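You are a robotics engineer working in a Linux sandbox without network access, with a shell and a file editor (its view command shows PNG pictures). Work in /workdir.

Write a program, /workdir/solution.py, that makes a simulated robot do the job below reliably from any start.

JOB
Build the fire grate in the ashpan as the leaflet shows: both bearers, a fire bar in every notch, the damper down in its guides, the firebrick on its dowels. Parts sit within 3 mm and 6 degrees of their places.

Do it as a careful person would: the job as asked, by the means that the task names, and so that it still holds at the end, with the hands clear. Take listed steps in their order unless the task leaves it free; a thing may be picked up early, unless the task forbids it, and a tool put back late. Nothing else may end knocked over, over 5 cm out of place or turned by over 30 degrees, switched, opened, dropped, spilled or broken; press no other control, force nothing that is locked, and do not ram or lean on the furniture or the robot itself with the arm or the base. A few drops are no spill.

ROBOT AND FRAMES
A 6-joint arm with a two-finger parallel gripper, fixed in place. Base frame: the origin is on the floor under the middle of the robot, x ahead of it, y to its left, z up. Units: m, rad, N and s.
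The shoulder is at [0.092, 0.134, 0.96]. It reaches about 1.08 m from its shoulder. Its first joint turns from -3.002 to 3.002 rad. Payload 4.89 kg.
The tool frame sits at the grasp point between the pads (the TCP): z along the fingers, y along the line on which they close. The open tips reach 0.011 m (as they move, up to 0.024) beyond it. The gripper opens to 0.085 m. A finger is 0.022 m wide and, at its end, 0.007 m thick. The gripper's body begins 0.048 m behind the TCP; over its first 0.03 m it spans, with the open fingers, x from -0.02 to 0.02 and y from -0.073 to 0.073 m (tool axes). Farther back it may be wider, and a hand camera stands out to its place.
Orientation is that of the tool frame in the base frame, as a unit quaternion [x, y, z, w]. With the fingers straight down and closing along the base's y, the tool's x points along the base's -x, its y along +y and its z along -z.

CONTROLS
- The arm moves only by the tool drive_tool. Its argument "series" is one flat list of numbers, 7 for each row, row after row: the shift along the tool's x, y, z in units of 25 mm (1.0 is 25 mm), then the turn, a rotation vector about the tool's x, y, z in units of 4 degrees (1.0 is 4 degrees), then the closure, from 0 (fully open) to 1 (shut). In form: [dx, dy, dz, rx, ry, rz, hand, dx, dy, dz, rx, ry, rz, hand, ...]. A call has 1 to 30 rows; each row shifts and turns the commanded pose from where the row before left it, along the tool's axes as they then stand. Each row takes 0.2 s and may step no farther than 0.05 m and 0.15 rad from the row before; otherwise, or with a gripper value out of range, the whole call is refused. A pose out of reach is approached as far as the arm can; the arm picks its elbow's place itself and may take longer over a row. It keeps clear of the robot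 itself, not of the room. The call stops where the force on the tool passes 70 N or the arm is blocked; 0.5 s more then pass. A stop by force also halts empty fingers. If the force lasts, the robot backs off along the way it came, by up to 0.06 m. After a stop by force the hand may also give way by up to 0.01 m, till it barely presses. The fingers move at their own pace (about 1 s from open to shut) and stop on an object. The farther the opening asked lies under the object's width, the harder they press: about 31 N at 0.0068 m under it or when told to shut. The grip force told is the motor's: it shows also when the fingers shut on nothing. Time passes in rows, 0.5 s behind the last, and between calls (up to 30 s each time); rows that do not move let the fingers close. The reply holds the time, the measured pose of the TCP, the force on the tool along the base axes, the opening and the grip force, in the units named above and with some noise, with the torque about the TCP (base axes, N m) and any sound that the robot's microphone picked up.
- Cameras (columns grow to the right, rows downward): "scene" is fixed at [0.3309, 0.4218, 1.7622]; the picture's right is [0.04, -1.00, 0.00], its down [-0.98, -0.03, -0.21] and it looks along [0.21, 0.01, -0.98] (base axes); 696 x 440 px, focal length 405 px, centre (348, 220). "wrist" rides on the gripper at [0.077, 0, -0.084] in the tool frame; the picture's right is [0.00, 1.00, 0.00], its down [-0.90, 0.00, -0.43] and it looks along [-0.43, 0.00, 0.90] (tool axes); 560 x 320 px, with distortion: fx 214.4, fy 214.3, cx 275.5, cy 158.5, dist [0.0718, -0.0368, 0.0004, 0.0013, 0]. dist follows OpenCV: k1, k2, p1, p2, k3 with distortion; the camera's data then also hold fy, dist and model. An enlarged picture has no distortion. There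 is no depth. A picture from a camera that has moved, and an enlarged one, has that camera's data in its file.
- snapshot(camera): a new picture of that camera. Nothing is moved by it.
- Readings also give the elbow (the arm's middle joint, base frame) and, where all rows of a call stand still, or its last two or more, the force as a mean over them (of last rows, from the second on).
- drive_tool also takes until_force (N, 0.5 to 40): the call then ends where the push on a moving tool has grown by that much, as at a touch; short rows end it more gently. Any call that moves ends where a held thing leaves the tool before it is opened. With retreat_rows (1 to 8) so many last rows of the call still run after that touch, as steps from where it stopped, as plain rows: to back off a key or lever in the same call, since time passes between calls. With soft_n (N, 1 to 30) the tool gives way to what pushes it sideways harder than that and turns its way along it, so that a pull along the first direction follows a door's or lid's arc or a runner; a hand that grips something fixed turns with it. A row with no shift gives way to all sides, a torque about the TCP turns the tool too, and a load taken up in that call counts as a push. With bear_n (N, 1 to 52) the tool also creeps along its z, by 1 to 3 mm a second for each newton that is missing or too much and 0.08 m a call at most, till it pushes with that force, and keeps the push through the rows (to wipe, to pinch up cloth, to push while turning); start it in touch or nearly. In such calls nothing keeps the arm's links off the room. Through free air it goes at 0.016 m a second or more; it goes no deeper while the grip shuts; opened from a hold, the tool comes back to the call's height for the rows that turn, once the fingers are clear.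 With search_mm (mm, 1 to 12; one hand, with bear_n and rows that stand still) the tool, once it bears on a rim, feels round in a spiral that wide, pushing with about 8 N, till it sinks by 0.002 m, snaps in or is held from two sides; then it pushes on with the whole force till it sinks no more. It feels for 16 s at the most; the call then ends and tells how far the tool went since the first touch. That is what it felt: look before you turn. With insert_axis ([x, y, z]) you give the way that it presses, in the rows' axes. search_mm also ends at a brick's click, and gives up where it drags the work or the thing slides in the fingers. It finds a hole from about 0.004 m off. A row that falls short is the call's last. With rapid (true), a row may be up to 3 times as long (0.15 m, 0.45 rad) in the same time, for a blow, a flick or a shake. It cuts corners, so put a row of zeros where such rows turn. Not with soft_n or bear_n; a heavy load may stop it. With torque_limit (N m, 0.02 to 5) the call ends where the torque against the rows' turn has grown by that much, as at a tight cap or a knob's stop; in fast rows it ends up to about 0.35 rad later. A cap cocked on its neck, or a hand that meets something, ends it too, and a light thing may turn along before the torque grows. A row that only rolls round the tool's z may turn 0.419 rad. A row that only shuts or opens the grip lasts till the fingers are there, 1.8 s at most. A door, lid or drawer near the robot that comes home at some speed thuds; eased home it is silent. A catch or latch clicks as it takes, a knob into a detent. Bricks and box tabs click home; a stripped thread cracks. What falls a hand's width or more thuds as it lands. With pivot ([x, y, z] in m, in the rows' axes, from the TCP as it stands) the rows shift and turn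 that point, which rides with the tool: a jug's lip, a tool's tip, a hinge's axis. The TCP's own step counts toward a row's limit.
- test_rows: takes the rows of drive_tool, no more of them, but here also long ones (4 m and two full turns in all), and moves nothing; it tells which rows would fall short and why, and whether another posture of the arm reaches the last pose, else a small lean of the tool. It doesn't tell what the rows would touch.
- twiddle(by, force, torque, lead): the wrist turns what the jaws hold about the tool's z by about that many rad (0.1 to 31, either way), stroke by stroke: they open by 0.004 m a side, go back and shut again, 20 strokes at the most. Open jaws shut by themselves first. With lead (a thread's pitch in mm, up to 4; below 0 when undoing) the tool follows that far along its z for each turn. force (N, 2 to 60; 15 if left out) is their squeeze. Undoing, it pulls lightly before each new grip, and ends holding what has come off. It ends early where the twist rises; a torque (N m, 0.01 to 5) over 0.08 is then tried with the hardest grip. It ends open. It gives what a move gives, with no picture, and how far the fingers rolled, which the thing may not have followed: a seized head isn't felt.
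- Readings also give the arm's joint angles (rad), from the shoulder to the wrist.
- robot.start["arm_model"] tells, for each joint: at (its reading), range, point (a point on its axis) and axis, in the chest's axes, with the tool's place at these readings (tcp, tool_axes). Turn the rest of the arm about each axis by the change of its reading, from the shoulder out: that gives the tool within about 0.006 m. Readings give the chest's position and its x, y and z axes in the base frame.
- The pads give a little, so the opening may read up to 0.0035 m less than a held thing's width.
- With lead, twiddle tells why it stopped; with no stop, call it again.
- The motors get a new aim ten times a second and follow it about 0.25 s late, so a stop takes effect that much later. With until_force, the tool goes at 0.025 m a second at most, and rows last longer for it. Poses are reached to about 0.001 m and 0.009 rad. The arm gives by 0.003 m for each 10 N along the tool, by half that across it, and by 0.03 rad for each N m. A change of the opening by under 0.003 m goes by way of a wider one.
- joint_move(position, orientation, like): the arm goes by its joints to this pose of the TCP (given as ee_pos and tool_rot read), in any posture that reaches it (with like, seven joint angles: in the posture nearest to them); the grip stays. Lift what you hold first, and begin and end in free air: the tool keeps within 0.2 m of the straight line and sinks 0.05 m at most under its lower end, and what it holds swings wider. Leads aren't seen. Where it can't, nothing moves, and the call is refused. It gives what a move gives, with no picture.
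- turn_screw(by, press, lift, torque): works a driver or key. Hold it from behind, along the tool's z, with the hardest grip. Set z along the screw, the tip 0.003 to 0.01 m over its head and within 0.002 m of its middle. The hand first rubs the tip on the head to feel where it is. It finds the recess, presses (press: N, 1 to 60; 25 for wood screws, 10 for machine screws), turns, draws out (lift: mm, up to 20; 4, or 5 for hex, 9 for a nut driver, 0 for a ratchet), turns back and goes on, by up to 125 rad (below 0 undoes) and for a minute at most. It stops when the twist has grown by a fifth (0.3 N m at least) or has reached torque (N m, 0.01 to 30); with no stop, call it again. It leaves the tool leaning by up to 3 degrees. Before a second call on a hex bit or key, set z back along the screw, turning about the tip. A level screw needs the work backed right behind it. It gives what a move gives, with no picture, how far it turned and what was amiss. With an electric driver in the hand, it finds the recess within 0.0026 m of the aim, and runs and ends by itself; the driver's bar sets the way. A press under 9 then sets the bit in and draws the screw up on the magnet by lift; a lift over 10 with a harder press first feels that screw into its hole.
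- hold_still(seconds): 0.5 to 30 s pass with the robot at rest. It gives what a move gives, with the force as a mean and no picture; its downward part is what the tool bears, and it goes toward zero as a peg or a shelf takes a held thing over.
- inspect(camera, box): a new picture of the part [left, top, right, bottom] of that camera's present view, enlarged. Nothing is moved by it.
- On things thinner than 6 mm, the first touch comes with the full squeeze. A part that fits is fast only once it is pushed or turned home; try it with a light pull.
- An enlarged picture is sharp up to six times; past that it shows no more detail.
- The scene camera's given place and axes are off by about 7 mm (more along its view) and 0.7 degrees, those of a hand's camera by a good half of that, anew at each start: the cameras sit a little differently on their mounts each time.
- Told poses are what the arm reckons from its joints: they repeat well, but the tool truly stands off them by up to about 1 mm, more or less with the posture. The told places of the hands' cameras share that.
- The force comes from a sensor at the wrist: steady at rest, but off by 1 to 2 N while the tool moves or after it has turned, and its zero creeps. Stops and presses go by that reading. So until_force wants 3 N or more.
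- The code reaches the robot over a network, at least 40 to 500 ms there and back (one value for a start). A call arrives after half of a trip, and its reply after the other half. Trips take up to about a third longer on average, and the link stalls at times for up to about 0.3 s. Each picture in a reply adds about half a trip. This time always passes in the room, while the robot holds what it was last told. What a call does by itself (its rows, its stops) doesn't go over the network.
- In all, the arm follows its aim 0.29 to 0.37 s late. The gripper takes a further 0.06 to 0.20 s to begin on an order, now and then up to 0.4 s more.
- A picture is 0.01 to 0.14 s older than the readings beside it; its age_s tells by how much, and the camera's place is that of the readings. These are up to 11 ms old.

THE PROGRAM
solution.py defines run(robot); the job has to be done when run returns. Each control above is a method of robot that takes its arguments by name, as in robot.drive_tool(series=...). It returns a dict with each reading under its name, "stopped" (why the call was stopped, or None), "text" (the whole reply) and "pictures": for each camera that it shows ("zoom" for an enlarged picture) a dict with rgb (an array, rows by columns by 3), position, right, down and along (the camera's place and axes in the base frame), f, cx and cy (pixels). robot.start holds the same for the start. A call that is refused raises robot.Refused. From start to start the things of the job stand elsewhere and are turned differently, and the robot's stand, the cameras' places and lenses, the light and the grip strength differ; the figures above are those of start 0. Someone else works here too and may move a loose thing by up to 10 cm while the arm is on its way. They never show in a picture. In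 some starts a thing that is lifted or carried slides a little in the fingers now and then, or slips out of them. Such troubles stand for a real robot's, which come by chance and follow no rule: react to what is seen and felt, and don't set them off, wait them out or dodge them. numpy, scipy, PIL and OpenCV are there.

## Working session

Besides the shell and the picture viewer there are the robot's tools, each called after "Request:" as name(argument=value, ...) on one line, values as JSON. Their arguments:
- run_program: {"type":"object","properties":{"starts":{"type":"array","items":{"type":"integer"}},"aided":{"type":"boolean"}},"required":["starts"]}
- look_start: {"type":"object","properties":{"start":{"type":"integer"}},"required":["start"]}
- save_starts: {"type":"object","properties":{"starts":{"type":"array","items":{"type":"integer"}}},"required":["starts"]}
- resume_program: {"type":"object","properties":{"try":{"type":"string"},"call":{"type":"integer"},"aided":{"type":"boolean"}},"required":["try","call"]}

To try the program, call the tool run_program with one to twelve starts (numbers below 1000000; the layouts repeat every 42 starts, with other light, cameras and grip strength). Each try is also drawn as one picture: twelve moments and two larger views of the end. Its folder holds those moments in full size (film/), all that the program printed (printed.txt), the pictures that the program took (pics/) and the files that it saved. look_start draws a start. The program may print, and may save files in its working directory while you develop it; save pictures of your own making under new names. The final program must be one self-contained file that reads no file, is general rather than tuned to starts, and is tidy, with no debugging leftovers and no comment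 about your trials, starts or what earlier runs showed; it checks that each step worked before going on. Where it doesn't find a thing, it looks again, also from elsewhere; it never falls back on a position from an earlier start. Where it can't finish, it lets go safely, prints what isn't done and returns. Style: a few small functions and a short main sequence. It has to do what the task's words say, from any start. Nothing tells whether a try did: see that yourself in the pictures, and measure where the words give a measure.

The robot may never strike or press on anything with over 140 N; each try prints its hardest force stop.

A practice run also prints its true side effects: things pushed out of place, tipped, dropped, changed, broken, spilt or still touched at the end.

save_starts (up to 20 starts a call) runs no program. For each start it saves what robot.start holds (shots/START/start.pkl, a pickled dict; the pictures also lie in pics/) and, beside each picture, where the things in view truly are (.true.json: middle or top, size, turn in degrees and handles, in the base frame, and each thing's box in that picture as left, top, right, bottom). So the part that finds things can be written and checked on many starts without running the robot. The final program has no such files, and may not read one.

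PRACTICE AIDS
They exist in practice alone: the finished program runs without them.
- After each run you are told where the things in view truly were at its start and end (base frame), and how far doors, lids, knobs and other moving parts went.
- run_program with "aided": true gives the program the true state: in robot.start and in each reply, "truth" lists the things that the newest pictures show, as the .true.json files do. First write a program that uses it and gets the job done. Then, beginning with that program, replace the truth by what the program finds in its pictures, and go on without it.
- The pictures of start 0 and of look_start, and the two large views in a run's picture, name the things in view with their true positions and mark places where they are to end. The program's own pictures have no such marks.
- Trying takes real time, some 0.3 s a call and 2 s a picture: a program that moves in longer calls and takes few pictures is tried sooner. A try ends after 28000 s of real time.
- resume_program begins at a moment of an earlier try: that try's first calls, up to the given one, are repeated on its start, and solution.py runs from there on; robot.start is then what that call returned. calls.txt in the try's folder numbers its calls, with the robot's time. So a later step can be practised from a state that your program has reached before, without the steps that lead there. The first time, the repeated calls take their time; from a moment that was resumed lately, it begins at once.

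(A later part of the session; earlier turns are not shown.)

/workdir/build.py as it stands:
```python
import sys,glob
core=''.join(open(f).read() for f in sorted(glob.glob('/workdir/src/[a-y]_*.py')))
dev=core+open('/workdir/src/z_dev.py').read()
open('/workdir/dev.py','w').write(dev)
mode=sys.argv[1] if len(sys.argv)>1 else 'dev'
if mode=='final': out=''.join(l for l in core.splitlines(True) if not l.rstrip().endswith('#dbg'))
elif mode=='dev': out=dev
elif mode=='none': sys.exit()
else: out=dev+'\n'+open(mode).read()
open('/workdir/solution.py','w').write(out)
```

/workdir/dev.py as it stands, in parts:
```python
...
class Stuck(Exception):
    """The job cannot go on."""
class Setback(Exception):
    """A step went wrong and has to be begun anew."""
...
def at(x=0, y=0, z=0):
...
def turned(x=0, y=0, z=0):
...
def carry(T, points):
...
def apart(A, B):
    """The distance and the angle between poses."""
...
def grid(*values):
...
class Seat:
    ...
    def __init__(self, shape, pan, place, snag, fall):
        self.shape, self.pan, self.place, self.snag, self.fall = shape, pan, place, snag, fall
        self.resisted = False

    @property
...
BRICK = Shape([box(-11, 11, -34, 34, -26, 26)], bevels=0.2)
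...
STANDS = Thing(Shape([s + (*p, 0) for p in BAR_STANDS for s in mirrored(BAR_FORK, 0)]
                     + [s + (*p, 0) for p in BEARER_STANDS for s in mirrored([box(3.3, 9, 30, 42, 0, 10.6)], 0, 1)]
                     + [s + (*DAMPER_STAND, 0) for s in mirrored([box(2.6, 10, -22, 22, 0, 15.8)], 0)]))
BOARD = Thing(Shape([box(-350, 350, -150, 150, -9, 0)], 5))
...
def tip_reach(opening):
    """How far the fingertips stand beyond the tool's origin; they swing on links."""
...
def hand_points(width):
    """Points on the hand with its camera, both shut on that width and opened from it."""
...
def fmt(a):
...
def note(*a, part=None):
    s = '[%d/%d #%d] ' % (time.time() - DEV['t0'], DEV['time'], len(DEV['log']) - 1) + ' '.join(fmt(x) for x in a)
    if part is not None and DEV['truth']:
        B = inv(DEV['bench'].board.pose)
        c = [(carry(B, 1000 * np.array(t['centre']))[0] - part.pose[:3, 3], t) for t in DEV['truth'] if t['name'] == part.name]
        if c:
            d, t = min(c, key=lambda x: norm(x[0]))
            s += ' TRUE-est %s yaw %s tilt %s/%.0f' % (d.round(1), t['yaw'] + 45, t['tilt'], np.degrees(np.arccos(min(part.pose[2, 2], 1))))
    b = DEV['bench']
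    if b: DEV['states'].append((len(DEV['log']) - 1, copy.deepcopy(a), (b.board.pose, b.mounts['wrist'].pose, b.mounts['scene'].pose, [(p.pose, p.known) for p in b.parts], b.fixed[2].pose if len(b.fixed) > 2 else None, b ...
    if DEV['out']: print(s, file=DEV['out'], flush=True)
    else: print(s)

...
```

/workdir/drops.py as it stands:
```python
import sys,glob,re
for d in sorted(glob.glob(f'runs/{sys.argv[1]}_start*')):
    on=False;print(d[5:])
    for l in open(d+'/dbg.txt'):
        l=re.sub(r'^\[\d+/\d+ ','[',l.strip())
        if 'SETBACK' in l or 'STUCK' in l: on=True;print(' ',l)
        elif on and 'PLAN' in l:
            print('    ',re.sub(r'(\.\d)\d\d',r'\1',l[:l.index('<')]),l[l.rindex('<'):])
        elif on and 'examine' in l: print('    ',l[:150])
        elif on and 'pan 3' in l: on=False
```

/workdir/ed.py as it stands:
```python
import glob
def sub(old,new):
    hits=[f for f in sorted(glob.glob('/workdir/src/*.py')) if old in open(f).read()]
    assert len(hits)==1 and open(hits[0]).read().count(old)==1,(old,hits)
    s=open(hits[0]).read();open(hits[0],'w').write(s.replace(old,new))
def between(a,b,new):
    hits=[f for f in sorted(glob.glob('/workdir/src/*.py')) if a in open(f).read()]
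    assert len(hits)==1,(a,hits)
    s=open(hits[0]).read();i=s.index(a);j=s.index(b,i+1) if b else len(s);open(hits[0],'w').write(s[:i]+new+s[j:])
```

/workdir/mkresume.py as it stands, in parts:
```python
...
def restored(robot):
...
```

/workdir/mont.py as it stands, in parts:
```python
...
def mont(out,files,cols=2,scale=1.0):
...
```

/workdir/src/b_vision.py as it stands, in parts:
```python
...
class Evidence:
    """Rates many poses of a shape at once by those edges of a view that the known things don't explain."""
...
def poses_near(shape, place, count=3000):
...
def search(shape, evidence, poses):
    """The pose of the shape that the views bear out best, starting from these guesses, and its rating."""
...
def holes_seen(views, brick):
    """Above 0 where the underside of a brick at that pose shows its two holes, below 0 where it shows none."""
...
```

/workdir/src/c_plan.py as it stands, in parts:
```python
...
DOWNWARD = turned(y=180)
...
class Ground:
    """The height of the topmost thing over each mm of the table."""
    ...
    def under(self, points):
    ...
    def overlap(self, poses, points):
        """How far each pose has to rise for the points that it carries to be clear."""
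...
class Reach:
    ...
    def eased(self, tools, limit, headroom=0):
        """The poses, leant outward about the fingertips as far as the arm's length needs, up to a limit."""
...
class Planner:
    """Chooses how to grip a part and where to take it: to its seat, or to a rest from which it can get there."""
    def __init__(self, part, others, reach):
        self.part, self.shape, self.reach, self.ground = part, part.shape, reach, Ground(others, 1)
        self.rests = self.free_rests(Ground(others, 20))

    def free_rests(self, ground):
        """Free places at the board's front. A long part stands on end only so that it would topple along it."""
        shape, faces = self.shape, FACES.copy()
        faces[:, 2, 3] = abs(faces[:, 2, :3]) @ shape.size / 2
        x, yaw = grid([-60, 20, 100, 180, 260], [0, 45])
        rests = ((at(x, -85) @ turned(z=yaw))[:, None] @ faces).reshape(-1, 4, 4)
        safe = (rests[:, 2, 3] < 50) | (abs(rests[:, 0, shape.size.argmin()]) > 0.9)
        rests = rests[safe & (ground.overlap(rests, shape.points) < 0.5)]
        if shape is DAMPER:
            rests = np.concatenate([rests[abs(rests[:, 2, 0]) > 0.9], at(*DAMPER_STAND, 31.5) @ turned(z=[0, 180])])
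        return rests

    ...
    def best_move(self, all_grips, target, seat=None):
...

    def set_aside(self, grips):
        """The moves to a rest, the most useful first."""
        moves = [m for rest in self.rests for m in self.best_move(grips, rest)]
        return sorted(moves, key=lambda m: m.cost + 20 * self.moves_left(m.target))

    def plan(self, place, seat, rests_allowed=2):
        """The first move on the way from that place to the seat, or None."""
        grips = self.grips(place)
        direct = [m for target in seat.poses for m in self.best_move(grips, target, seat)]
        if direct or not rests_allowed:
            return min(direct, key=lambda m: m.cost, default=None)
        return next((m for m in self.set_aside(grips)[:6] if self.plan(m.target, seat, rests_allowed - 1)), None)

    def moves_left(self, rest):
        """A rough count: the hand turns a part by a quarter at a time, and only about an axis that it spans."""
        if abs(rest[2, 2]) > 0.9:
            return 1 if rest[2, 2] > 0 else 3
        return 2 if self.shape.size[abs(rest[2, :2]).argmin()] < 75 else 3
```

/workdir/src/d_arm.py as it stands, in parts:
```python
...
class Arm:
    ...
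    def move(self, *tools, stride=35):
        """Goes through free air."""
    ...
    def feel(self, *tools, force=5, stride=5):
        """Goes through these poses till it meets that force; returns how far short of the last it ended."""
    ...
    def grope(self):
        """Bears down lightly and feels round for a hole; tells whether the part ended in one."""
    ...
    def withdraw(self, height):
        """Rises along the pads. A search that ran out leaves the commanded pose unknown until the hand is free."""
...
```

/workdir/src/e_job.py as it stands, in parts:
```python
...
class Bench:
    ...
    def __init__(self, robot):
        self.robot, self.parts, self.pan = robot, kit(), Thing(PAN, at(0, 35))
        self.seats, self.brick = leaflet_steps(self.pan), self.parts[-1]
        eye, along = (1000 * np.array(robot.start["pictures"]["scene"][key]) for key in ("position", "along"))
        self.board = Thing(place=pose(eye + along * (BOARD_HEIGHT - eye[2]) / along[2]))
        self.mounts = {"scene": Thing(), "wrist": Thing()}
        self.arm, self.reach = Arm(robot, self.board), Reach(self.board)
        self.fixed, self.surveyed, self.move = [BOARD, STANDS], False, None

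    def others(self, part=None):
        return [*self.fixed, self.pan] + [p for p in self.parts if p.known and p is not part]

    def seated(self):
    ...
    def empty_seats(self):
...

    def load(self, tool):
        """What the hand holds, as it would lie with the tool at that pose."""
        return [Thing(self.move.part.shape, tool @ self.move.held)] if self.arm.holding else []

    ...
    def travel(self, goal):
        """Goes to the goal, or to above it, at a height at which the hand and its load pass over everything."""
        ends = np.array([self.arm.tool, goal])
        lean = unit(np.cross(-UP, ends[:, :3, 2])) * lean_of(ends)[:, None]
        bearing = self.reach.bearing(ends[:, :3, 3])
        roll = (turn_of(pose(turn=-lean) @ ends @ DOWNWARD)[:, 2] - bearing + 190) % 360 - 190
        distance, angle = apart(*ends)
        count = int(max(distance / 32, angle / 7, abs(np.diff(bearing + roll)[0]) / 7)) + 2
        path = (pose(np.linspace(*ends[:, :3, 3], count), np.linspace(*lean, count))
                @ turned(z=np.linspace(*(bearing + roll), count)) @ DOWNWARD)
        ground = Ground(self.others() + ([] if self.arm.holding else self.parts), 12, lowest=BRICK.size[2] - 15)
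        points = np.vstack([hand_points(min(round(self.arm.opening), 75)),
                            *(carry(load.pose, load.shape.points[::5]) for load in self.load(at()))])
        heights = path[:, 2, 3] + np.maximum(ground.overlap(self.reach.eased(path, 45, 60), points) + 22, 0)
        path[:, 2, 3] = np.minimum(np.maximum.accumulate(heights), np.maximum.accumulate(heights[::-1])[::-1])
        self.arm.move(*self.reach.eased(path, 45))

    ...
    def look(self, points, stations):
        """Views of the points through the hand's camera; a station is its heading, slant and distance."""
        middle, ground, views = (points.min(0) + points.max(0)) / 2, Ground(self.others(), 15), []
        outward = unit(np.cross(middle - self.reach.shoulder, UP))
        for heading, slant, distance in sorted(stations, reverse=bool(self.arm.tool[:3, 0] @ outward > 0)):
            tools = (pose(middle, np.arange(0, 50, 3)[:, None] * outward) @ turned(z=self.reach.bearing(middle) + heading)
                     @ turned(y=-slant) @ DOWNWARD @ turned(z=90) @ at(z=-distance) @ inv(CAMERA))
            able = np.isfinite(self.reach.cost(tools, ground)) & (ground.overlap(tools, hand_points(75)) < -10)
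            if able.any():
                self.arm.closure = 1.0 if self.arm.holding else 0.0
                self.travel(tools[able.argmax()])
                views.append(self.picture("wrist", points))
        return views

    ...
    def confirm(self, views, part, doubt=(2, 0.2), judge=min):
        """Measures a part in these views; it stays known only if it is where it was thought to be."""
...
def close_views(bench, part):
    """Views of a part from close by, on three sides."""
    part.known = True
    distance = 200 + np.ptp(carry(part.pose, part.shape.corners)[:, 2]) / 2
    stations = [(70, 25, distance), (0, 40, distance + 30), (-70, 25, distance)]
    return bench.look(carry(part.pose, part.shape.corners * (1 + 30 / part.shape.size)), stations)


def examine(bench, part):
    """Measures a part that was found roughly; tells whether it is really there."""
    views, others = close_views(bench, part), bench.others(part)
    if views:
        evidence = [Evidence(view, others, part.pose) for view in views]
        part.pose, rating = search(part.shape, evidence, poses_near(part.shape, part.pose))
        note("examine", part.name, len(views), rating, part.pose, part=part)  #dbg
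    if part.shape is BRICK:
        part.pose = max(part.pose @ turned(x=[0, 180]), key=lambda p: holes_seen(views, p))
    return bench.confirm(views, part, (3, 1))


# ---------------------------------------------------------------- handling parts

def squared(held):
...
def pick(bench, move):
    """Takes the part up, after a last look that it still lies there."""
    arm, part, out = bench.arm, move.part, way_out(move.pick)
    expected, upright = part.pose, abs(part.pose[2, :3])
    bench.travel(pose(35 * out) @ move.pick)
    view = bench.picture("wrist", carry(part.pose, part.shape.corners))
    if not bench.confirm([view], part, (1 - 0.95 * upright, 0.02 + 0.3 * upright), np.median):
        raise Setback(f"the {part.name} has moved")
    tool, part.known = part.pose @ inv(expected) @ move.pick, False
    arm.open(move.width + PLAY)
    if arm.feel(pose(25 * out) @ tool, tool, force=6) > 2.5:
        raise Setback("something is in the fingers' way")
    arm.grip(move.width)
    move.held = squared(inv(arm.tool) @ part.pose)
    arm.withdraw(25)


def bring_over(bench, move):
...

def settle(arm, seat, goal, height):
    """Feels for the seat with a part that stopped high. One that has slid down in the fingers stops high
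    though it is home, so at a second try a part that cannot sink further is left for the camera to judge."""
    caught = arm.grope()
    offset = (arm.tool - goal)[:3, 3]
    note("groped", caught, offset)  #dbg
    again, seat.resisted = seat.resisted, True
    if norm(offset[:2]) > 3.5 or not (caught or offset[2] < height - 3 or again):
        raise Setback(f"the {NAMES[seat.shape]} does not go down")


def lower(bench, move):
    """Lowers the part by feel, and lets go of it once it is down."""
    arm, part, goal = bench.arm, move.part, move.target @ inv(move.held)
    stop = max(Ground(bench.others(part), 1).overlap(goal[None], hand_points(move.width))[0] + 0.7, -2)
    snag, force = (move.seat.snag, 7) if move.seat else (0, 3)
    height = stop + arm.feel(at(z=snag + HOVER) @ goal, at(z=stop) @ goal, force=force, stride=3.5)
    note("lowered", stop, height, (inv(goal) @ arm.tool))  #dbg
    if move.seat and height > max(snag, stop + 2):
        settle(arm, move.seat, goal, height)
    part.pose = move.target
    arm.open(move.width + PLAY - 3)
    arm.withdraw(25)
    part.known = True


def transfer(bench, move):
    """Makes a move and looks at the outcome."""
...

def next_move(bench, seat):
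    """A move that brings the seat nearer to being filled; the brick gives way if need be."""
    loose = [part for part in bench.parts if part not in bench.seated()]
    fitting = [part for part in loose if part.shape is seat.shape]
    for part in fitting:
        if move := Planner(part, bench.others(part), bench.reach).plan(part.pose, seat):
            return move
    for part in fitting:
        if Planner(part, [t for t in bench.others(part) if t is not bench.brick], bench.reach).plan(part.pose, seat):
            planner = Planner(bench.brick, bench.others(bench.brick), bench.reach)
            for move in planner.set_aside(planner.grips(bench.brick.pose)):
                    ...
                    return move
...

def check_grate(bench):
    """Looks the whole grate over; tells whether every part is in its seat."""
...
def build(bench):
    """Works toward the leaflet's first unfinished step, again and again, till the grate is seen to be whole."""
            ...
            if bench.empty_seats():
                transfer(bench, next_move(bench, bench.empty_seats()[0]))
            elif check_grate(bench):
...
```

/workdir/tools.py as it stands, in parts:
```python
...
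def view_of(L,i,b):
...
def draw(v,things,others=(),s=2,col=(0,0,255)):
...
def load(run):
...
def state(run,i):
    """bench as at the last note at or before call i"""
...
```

```bash
cd /workdir && python3 drops.py 022 | grep "^022\|examine" | sed 's/TRUE-est//; s/examine //' | cut -c1-125; grep -A12 "test drop of fireb" runs/022_start29/dbg.txt | cut -c1-190; grep "PLAN fireb" runs/022_start29/dbg.txt | sed -n 5,7p | cut -c1-190; cat > t.py <<'E'
from tools import *
ims=[]
for run in ('022_start10','022_start13','022_start25','022_start29'):
    L=load(run);n=[i for i in range(len(L)) if L[i][0]=='inspect'][-2];L,b,a=state(run,9999);v=view_of(L,n,b);ims.append(draw(v,[],[],1))
mont('o/a.png',ims,2)
E
python3 t.py
```

```text
022_start10
     [#81] grate bearer 3 0.185 <246.8 26.2 10.4|-152.3 -1.0 -94.2>  [ 0.4  0.  -0.3] yaw 180.0 tilt 116/116
022_start13
     [#64] grate bearer 3 0.206 <195.8 26.5 10.3|0.4 117.3 -0.2>  [1.1 0.4 1.3] yaw 180.0 tilt 119/117
022_start15
     [#81] grate bearer 3 0.159 <230.3 17.6 16.0|0.3 0.5 0.6>  [-0.2 -0.2 -0.4] yaw 0.0 tilt 0/1
     [#153] fire bar 3 0.239 <-245.8 71.5 12.4|0.4 -70.5 156.1>  [-0.5  0.   0.1] yaw -8.0 tilt 51/48
     [#208] fire bar 3 0.241 <-244.3 122.5 16.1|-59.0 -0.1 0.0>  [-0.5 -0.2  0.4] yaw 0.0 tilt 59/59
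     [#279] fire bar 3 0.274 <-244.9 -120.7 16.0|-0.3 99.1 -150.2>  [-0.7 -0.2  0.5] yaw 0.0 tilt 68/67
     [#333] damper plate 3 0.184 <300.7 62.5 31.0|0.3 -0.2 -0.1>  [-0.4 -0.7  0.5] yaw 0.0 tilt 0/0
     [#371] firebrick 3 0.219 <260.2 -23.4 25.0|-7.4 179.6 0.7>  [-0.6 -0.2  0.5] yaw 185.0 tilt 0/179
022_start23
     [#64] grate bearer 3 0.148 <185.5 14.6 27.4|-0.3 0.0 -2.8>  [-0.4 -0.7 -0.3] yaw -3.0 tilt 0/0
     [#119] fire bar 3 0.255 <-241.7 47.7 19.4|-0.0 2.7 -177.7>  [-0.3 -1.1  0.6] yaw 2.0 tilt 0/2
     [#157] fire bar 3 0.181 <-242.1 16.3 3.3|-89.1 -0.2 0.3>  [-0.6 -0.1 -0.4] yaw 0.0 tilt 90/89
     [#185] fire bar 3 0.209 <344.7 -87.5 3.1|-87.7 0.9 -1.1>  [-0.6  0.3  0. ] yaw -1.0 tilt 90/88
     [#239] fire bar 3 0.222 <-247.8 74.1 19.9|3.0 -0.5 -2.7>  [ 0.2 -0.6  0. ] yaw -3.0 tilt 0/3
     [#345] damper plate 3 0.201 <344.1 71.0 0.8|-125.7 -1.4 -127.7>  [-0.6 -0.5  1.3] yaw 184.0 tilt 90/89
     [#383] firebrick 3 0.225 <94.1 -76.0 25.0|0.2 -0.2 -20.9>  [-0.3  0.2  1.1] yaw 159.0 tilt 0/0
022_start25
     [#64] grate bearer 3 0.205 <196.0 16.7 10.4|153.5 -0.3 93.3>  [-1.5  0.   1.3] yaw 180.0 tilt 119/117
022_start28
     [#81] grate bearer 3 0.175 <259.4 19.2 2.4|-128.0 -0.2 -126.3>  [ 0.2 -0.6  1. ] yaw -5.0 tilt 90/91
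     [#186] fire bar 3 0.209 <-249.2 78.8 20.1|-0.4 2.8 -177.2>  [-0.4 -0.1  0.2] yaw 3.0 tilt 0/2
     [#224] fire bar 3 0.197 <-246.0 -35.4 19.7|1.4 -0.1 -2.0>  [0.1 0.2 0.6] yaw -2.0 tilt 0/1
     [#279] fire bar 3 0.247 <-247.1 -80.7 16.7|-9.7 -2.3 -1.6>  [-0.1  0.3  0.5] yaw -1.0 tilt 11/10
     [#334] damper plate 3 0.247 <273.1 8.2 2.9|65.8 -66.4 70.2>  [-0.1 -0.2  0.5] yaw 89.0 tilt 88/86
     [#373] firebrick 3 0.190 <175.4 -143.1 25.2|0.4 0.2 -93.8>  [ 0.2 -0.4  1.2] yaw -94.0 tilt 0/0
022_start29
     [#64] grate bearer 3 0.161 <180.2 16.4 16.7|-0.7 0.4 180.0>  [-0.8  1.1  0.6] yaw 0.0 tilt 0/1
     [#119] fire bar 3 0.147 <-241.2 25.7 12.8|133.7 -0.2 0.2>  [-0.2  1.1  0.4] yaw 0.0 tilt 135/134
     [#170] fire bar 3 0.195 <-241.0 25.5 12.4|0.1 165.2 -71.2>  [-0.3  1.3  0.8] yaw 0.0 tilt 135/133
     [#208] fire bar 3 0.227 <-248.9 120.2 16.9|8.3 -1.9 1.2>  [-0.9  1.3  1.4] yaw 1.0 tilt 10/9
     [#296] fire bar 3 0.197 <-248.8 -120.6 14.8|19.5 -0.2 -0.1>  [-0.4  1.   1.2] yaw 0.0 tilt 20/19
     [#334] damper plate 3 0.241 <242.4 179.2 -1.7|-111.7 -43.7 -109.1>  [-0.8  0.9  1.1] yaw 105.0 tilt 93/94
     [#388] firebrick 3 0.258 <337.3 -50.3 10.4|59.4 -74.3 59.7>  [-0.3  0.5  1.8] yaw -124.0 tilt 90/89
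022_start9
     [#64] grate bearer 3 0.167 <179.6 21.5 16.4|-0.1 -0.2 -0.3>  [-0.4  0.6  0.5] yaw 0.0 tilt 0/0
     [#136] fire bar 3 0.239 <-244.8 -8.5 12.2|-0.3 -74.3 154.5>  [-0.9  0.1  1.7] yaw -8.0 tilt 53/51
     [#174] fire bar 3 0.227 <-251.2 -40.0 15.0|20.0 -0.2 -0.0>  [-1.6  0.5  0.9] yaw 0.0 tilt 19/20
     [#212] fire bar 3 0.212 <-245.1 135.3 12.9|0.0 168.3 63.6>  [-1.4 -0.3  0. ] yaw 0.0 tilt 136/139
     [#243] fire bar 3 0.161 <-60.8 -84.6 75.5|-69.7 -68.5 -70.2>  [-1.1 -0.2  1.3] yaw -13.0 tilt 90/90
     [#258] fire bar 3 0.164 <-61.0 -85.0 75.7|-69.6 -69.0 -69.7>  [-0.9  0.2  1.1] yaw -13.0 tilt 90/90
     [#347] damper plate 3 0.254 <272.9 63.3 12.4|-142.6 1.6 106.4>  [-1.1  0.5  1.5] yaw 180.0 tilt 106/107
     [#385] firebrick 3 0.213 <387.7 -16.2 16.1|-147.1 -102.9 -0.4>  [-1.4  0.9  1.8] yaw 70.0 tilt 0/179
[1376/1055 #376] SETBACK test drop of firebrick
[1396/1065 #382] search firebrick [329.13 -86.6   79.94] 110 0.215 <337.2 -50.2 9.7|63.9 -75.7 57.9> TRUE-est [-0.1  0.4  2.5] yaw -124.0 tilt 90/93
[1418/1089 #388] examine firebrick 3 0.258 <337.3 -50.3 10.4|59.4 -74.3 59.7> TRUE-est [-0.3  0.5  1.8] yaw -124.0 tilt 90/89
[1419/1089 #388] confirm firebrick 3 0.931 <337.6 -50.3 10.2|-79.0 -63.2 -78.5> [0.97 0.93 0.96] TRUE-est [-0.5  0.5  2. ] yaw -124.0 tilt 90/91
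[1441/1089 #388] PLAN firebrick 3.734 52 0.520 0.193 <0.0 0.0 16.6|-69.4 69.1 69.1> <20.0 -85.0 11.0|-35.2 -84.9 -35.2>
[1458/1121 #390] confirm firebrick 1 0.924 <337.1 -50.2 10.2|-79.1 -63.2 -78.6> [0.82 0.92 0.97] TRUE-est [-0.1  0.4  2. ] yaw -124.0 tilt 90/91
[1478/1140 #396] lowered -2 -0.592 <0.1 0.9 0.6|-0.0 -0.1 0.1>
[1492/1155 #404] confirm firebrick 3 0.913 <19.6 -85.8 10.3|-35.2 -85.1 -35.1> [0.92 0.91 0.99] TRUE-est [-0.1  1.5  1.9] yaw -49.0 tilt 90/90
[1515/1155 #404] PLAN firebrick 3.333 52 0.229 0.024 <0.0 0.0 16.6|-69.3 69.3 69.3> <20.0 -85.0 11.0|-35.2 -84.9 -35.2>
[1530/1183 #406] confirm firebrick 1 0.983 <19.8 -85.8 10.3|-35.3 -85.1 -35.1> [1.   0.98 0.98] TRUE-est [-0.2  1.5  1.9] yaw -49.0 tilt 90/90
[1546/1199 #412] lowered -2 -0.536 <-0.2 0.7 0.5|0.1 0.1 0.0>
[1560/1215 #420] confirm firebrick 3 0.987 <20.3 -85.3 10.2|-35.2 -85.1 -35.1> [1.   0.99 1.  ] TRUE-est [-0.7  1.   1.9] yaw -49.0 tilt 90/90
[1578/1215 #420] PLAN firebrick 3.329 52 0.200 0.014 <0.0 0.0 16.6|-69.3 69.3 69.3> <20.0 -85.0 11.0|-35.2 -84.9 -35.2>
[1636/1269 #436] PLAN firebrick 3.332 52 0.227 0.031 <0.0 0.0 16.6|-69.3 69.3 69.3> <20.0 -85.0 11.0|-35.2 -84.9 -35.2>
[1692/1322 #452] PLAN firebrick 3.330 52 0.172 0.044 <-0.0 0.0 16.6|-69.3 69.3 69.3> <20.0 -85.0 11.0|-35.2 -84.9 -35.2>
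[1751/1374 #468] PLAN firebrick 3.336 52 0.198 0.088 <0.0 0.0 16.6|-69.2 69.3 69.3> <20.0 -85.0 11.0|-35.2 -84.9 -35.2>
```

View /workdir/o/a.png

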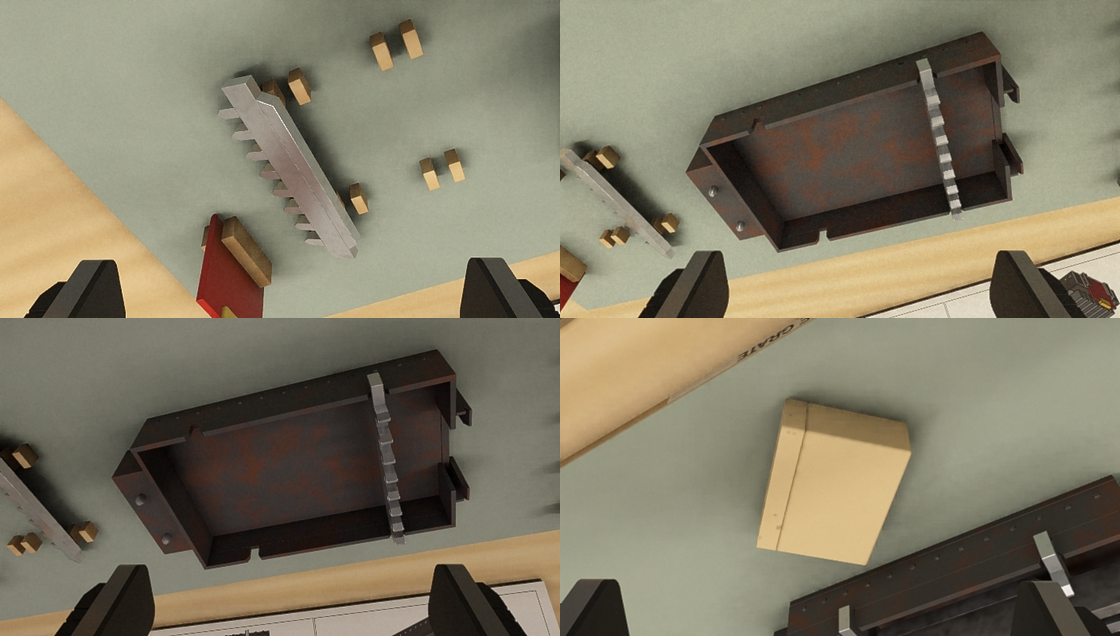

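```bash
cd /workdir && cat > e1.py <<'E'
from ed import *
between('    def set_aside(','    def moves_left','''    def set_aside(self, grips):
        """The moves to a rest, the most useful first."""
        moves = [m for rest in self.rests for m in self.best_move(grips, rest)]
        return sorted(moves, key=lambda m: m.cost + 20 * self.moves_left(m.target))

    def plan(self, place, seat, rests_allowed=2):
        """The first of the fewest moves from that place to the seat, or None."""
        grips = self.grips(place)
        direct = [m for target in seat.poses for m in self.best_move(grips, target, seat)]
        if direct or not rests_allowed:
            return min(direct, key=lambda m: m.cost, default=None)
        moves = self.set_aside(grips)
        return next((m for more in range(rests_allowed) for m in moves[:(16, 6)[more]]
                     if self.plan(m.target, seat, more)), None)

    def shove(self):
        """The start and end of a stroke of the shut fingers that pushes the part toward open ground, or None."""
        place, points, strokes = self.part.pose, carry(self.part.pose, self.shape.points[::2]), []
        yaw = np.degrees(np.arctan2(*place[1::-1, self.shape.size.argmax()]))
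        for heading, length, flip in zip(*grid(np.arange(0, 360, 30), [20, 50, 90], [0, 180])):
            way, steps = at(*place[:2, 3]) @ turned(z=yaw + heading), np.arange(0, length + 1, 5)
            x, y, z = carry(inv(way), points).T
            rear = x[abs(y) < 7].min()
            tools = way @ at(rear - 17 + steps) @ turned(z=flip) @ DOWNWARD @ at(z=-tip_reach(1))
            tools = self.reach.eased(tools, 30, 50)
            height = self.ground.overlap(tools, hand_points(1)).max() + 1.5
            tools, path = at(z=height) @ tools, points + steps[:, None, None] * way[:3, 0]
            snags = (self.ground.under(path) > path[..., 2] + 2.5).mean(1)
            cost = (self.crowd.under(path[-1]).clip(0).mean() + 300 * (snags.max() - snags[0])
                    + norm(path[-1].mean(0) - (0, -85, 0)) / 40 + self.reach.cost(tools, self.ground).max())
            if np.isfinite(cost) and height < z[(abs(y) < 7) & (x < rear + 6)].max() - 1.5:
                strokes.append((cost, tools[[0, -1]]))
        return min(strokes, key=lambda s: s[0])[1] if strokes else None

''')
sub('''        self.part, self.shape, self.reach, self.ground = part, part.shape, reach, Ground(others, 1)
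        self.rests = self.free_rests(Ground(others, 20))

    def free_rests(self, ground):''','''        self.part, self.shape, self.reach = part, part.shape, reach
        self.ground, self.crowd = Ground(others, 1), Ground(others, 20)
        self.rests = self.free_rests()

    def free_rests(self):''')
sub('(ground.overlap(rests, shape.points) < 0.5)','(self.crowd.overlap(rests, shape.points) < 0.5)')
between('def next_move','def check_grate','''def shove(bench, part):
    """Pushes a part that the hand cannot take to where it can."""
    stroke = Planner(part, bench.others(part), bench.reach).shove()
    if stroke is None:
        raise Stuck(f"the {part.name} lies where the hand cannot take it")
    note("SHOVE", part.pose, *stroke)  #dbg
    bench.arm.closure = 1.0
    bench.travel(stroke[0])
    part.known = False
    if bench.arm.feel(stroke[0]) < 3:
        bench.arm.feel(stroke[1], force=8)
    bench.arm.withdraw(30)


def next_move(bench, seat, parts):
    """A move that brings one of these parts nearer to the seat, or None; the brick gives way if need be."""
    brick = bench.brick
    for part in parts:
        if move := Planner(part, bench.others(part), bench.reach).plan(part.pose, seat):
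            return move
    for part in parts:
        if Planner(part, [t for t in bench.others(part) if t is not brick], bench.reach).plan(part.pose, seat):
            planner = Planner(brick, bench.others(brick), bench.reach)
            moves = planner.set_aside(planner.grips(brick.pose))
            return next((move for move in moves if apart(move.target, brick.pose)[0] > 80), None)


def advance(bench, seat):
    """Takes one step toward filling the seat."""
    parts = [part for part in bench.parts if part.shape is seat.shape and part not in bench.seated()]
    if move := next_move(bench, seat, parts):
        transfer(bench, move)
    else:
        shove(bench, parts[0])


''')
sub('''transfer(bench, next_move(bench, bench.empty_seats()[0]))''','''advance(bench, bench.empty_seats()[0])''')
between('def examine','# ---------------------------------------------------------------- handling','''def examine(bench, part):
    """Measures a part that was found roughly; tells whether it is really there."""
    views, others = close_views(bench, part), bench.others(part)
    if not views:
        return False
    evidence = [Evidence(view, others, part.pose) for view in views]
    part.pose, rating = search(part.shape, evidence, poses_near(part.shape, part.pose))
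    note("examine", part.name, len(views), rating, part.pose, part=part)  #dbg
    if part.shape is BRICK:
        part.pose = max(part.pose @ turned(x=[0, 180]), key=lambda p: holes_seen(views, p))
    return bench.confirm(views, part, (3, 1), np.median if rating > 0.1 else min)


''')
sub('''    part.known = True
    distance = 200''','''    distance = 200''')
sub('''    arm.withdraw(25)
    part.known = True
''','''    arm.withdraw(25)
''')
sub('''    def others(self, part=None):''','''    def obstacles(self):
        """The known things and, while the hand is empty, the other parts where they were last thought to be."""
        return [*self.fixed, self.pan] + [p for p in self.parts if p.known or not self.arm.holding]

    def others(self, part=None):''')
sub('Ground(self.others() + ([] if self.arm.holding else self.parts), 12,','Ground(self.obstacles(), 12,')
sub('Ground(self.others(), 15)','Ground(self.obstacles(), 15)')
sub('''    if not bench.confirm([view], part, (1 - 0.95 * upright, 0.02 + 0.3 * upright), np.median):
        raise Setback(f"the {part.name} has moved")
''','''    if not bench.confirm([view], part, (1 - 0.95 * upright, 0.02 + 0.3 * upright), np.median):
        part.pose = expected
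        if bench.first_time(part):
            raise Setback(f"the {part.name} seems to have moved")
''')
sub('''    def load(self, tool):''','''    def first_time(self, doubt):
        """Notes a doubt about a part or a seat; tells whether it is new."""
        self.doubts.append(doubt)
        return self.doubts.count(doubt) % 2 == 1

    def load(self, tool):''')
sub('''self.fixed, self.surveyed, self.move = [BOARD, STANDS], False, None''','''self.fixed, self.surveyed, self.move, self.doubts = [BOARD, STANDS], False, None, []''')
sub('''        self.resisted = False
''','')
sub('''    again, seat.resisted = seat.resisted, True
    if norm(offset[:2]) > 3.5 or not (caught or offset[2] < height - 3 or again):''','''    if norm(offset[:2]) > 3.5 or (not caught and offset[2] > height - 3 and bench.first_time(seat)):''')
sub('def settle(arm, seat','def settle(bench, seat')
sub('settle(arm, move.seat','settle(bench, move.seat')
sub('''    caught = arm.grope()
    offset = (arm.tool''','''    caught = bench.arm.grope()
    offset = (bench.arm.tool''')
E
python3 e1.py; cat > x_go.py <<'E'
def test_run(robot):
    b = restored(robot); full = advance; first = b.seats.index(b.empty_seats()[0])
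    def adv(bench, seat):
        if bench.seats.index(seat) > first: raise Stuck('test done')
        full(bench, seat)
    globals()['advance'] = adv
    try: build(b)
    except Stuck as s: print(s)
E
python3 mkresume.py 022_start13 81 x_go.py; cat > t.py <<'E'
from tools import *
for run in ('022_start10','022_start13','022_start25'):
    L,b,a=state(run,81);p=[p for p in b.parts[:2] if p not in b.seated()][0];t=time.time();s=Planner(p,b.others(p),b.reach).shove();print(fmt(p.pose),[fmt(x) for x in s],time.time()-t)
for n in (388,404):
    L,b,a=state('022_start29',n);t=time.time();m=next_move(b,b.seats[-1],[b.brick]);print(m.cost,m.width,fmt(m.target),time.time()-t)
E
python3 t.py; grep -B1 "has moved" runs/022_start9/dbg.txt | cut -c1-150
```

```text
<246.7 26.2 10.4|-152.8 -1.1 -93.0> ['<215.5 74.7 37.3|-152.1 85.7 1.0>', '<262.9 -0.5 37.4|-156.8 88.4 0.0>'] 1.4137070178985596
<195.6 26.4 10.4|0.3 118.7 -0.5> ['<196.1 102.5 36.5|-126.8 127.8 0.0>', '<195.5 12.5 36.5|-126.8 127.8 0.0>'] 1.303295373916626
<195.7 16.6 10.8|154.3 -0.3 91.8> ['<196.0 92.1 36.5|-125.9 126.7 0.8>', '<195.6 2.6 36.5|-126.9 127.7 0.0>'] 0.9970860481262207
3.742330881362442 68 <20.0 -85.0 11.0|-100.8 -41.8 -100.8> 18.286722421646118
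3.365917537671163 52 <100.0 -85.0 11.0|-35.2 -84.9 -35.2> 16.10055184364319
[937/617 #230] confirm fire bar 1 0.465 <-60.8 -84.6 76.2|-69.1 69.5 69.0> [0.4  0.69 0.47] TRUE-est [-1.1 -0.2  0.7] yaw -13.0 tilt 90/90
[938/619 #231] SETBACK the fire bar has moved
--
[997/667 #245] confirm fire bar 1 0.418 <-60.9 -84.4 75.9|-70.8 -68.4 -70.8> [0.34 0.71 0.42] TRUE-est [-1.1 -0.4  1. ] yaw -13.0 tilt 90/90
[998/669 #246] SETBACK the fire bar has moved
```

Request:
resume_program(try="022_start13", call=81, aided=true)

```text
start 13: the program ran to its end; ended at 397 s after 51 calls; force stops 0; side effects: none; picture: runs/023_start13/film.png
truly, at the start (base frame, m): grate bearer middle [0.859, 0.209, 0.765], turned -45.0 degrees; grate bearer middle [0.894, 0.173, 0.765], turned -45.0 degrees; fire bar middle [0.46, 0.41, 0.763], turned -45.0 degrees; fire bar middle [0.488, 0.438, 0.763], turned -45.0 degrees; fire bar middle [0.516, 0.467, 0.763], turned -45.0 degrees; fire bar middle [0.544, 0.495, 0.763], turned -45.0 degrees; fire bar middle [0.573, 0.523, 0.763], turned -45.0 degrees; fire bar middle [0.601, 0.552, 0.763], turned -45.0 degrees; fire bar middle [0.629, 0.58, 0.763], turned -45.0 degrees; damper plate middle [0.976, 0.156, 0.781], turned -45.0 degrees; firebrick middle [0.861, -0.003, 0.775], turned 46.0 degrees; fire grate board middle [0.718, 0.322, 0.752], turned -45.0 degrees; ashpan middle [0.748, 0.341, 0.767], turned -45.0 degrees
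truly, at the end (base frame, m): grate bearer middle [0.778, 0.311, 0.78], turned 135.0 degrees; grate bearer middle [0.708, 0.382, 0.78], turned -45.0 degrees; fire bar middle [0.46, 0.41, 0.763], turned -45.0 degrees; fire bar middle [0.488, 0.438, 0.763], turned -45.0 degrees; fire bar middle [0.516, 0.467, 0.763], turned -45.0 degrees; fire bar middle [0.544, 0.495, 0.763], turned -45.0 degrees; fire bar middle [0.573, 0.523, 0.763], turned -45.0 degrees; fire bar middle [0.601, 0.552, 0.763], turned -45.0 degrees; fire bar middle [0.629, 0.58, 0.763], turned -45.0 degrees; damper plate middle [0.976, 0.156, 0.781], turned -45.0 degrees; firebrick middle [0.861, -0.003, 0.775], turned 46.0 degrees; ashpan middle [0.748, 0.341, 0.767], turned -45.0 degrees; fire grate board middle [0.718, 0.322, 0.752], turned -45.0 degrees; leaflet middle [0.935, 0.592, 0.873], turned -34.0 degrees
test done
real 162
```

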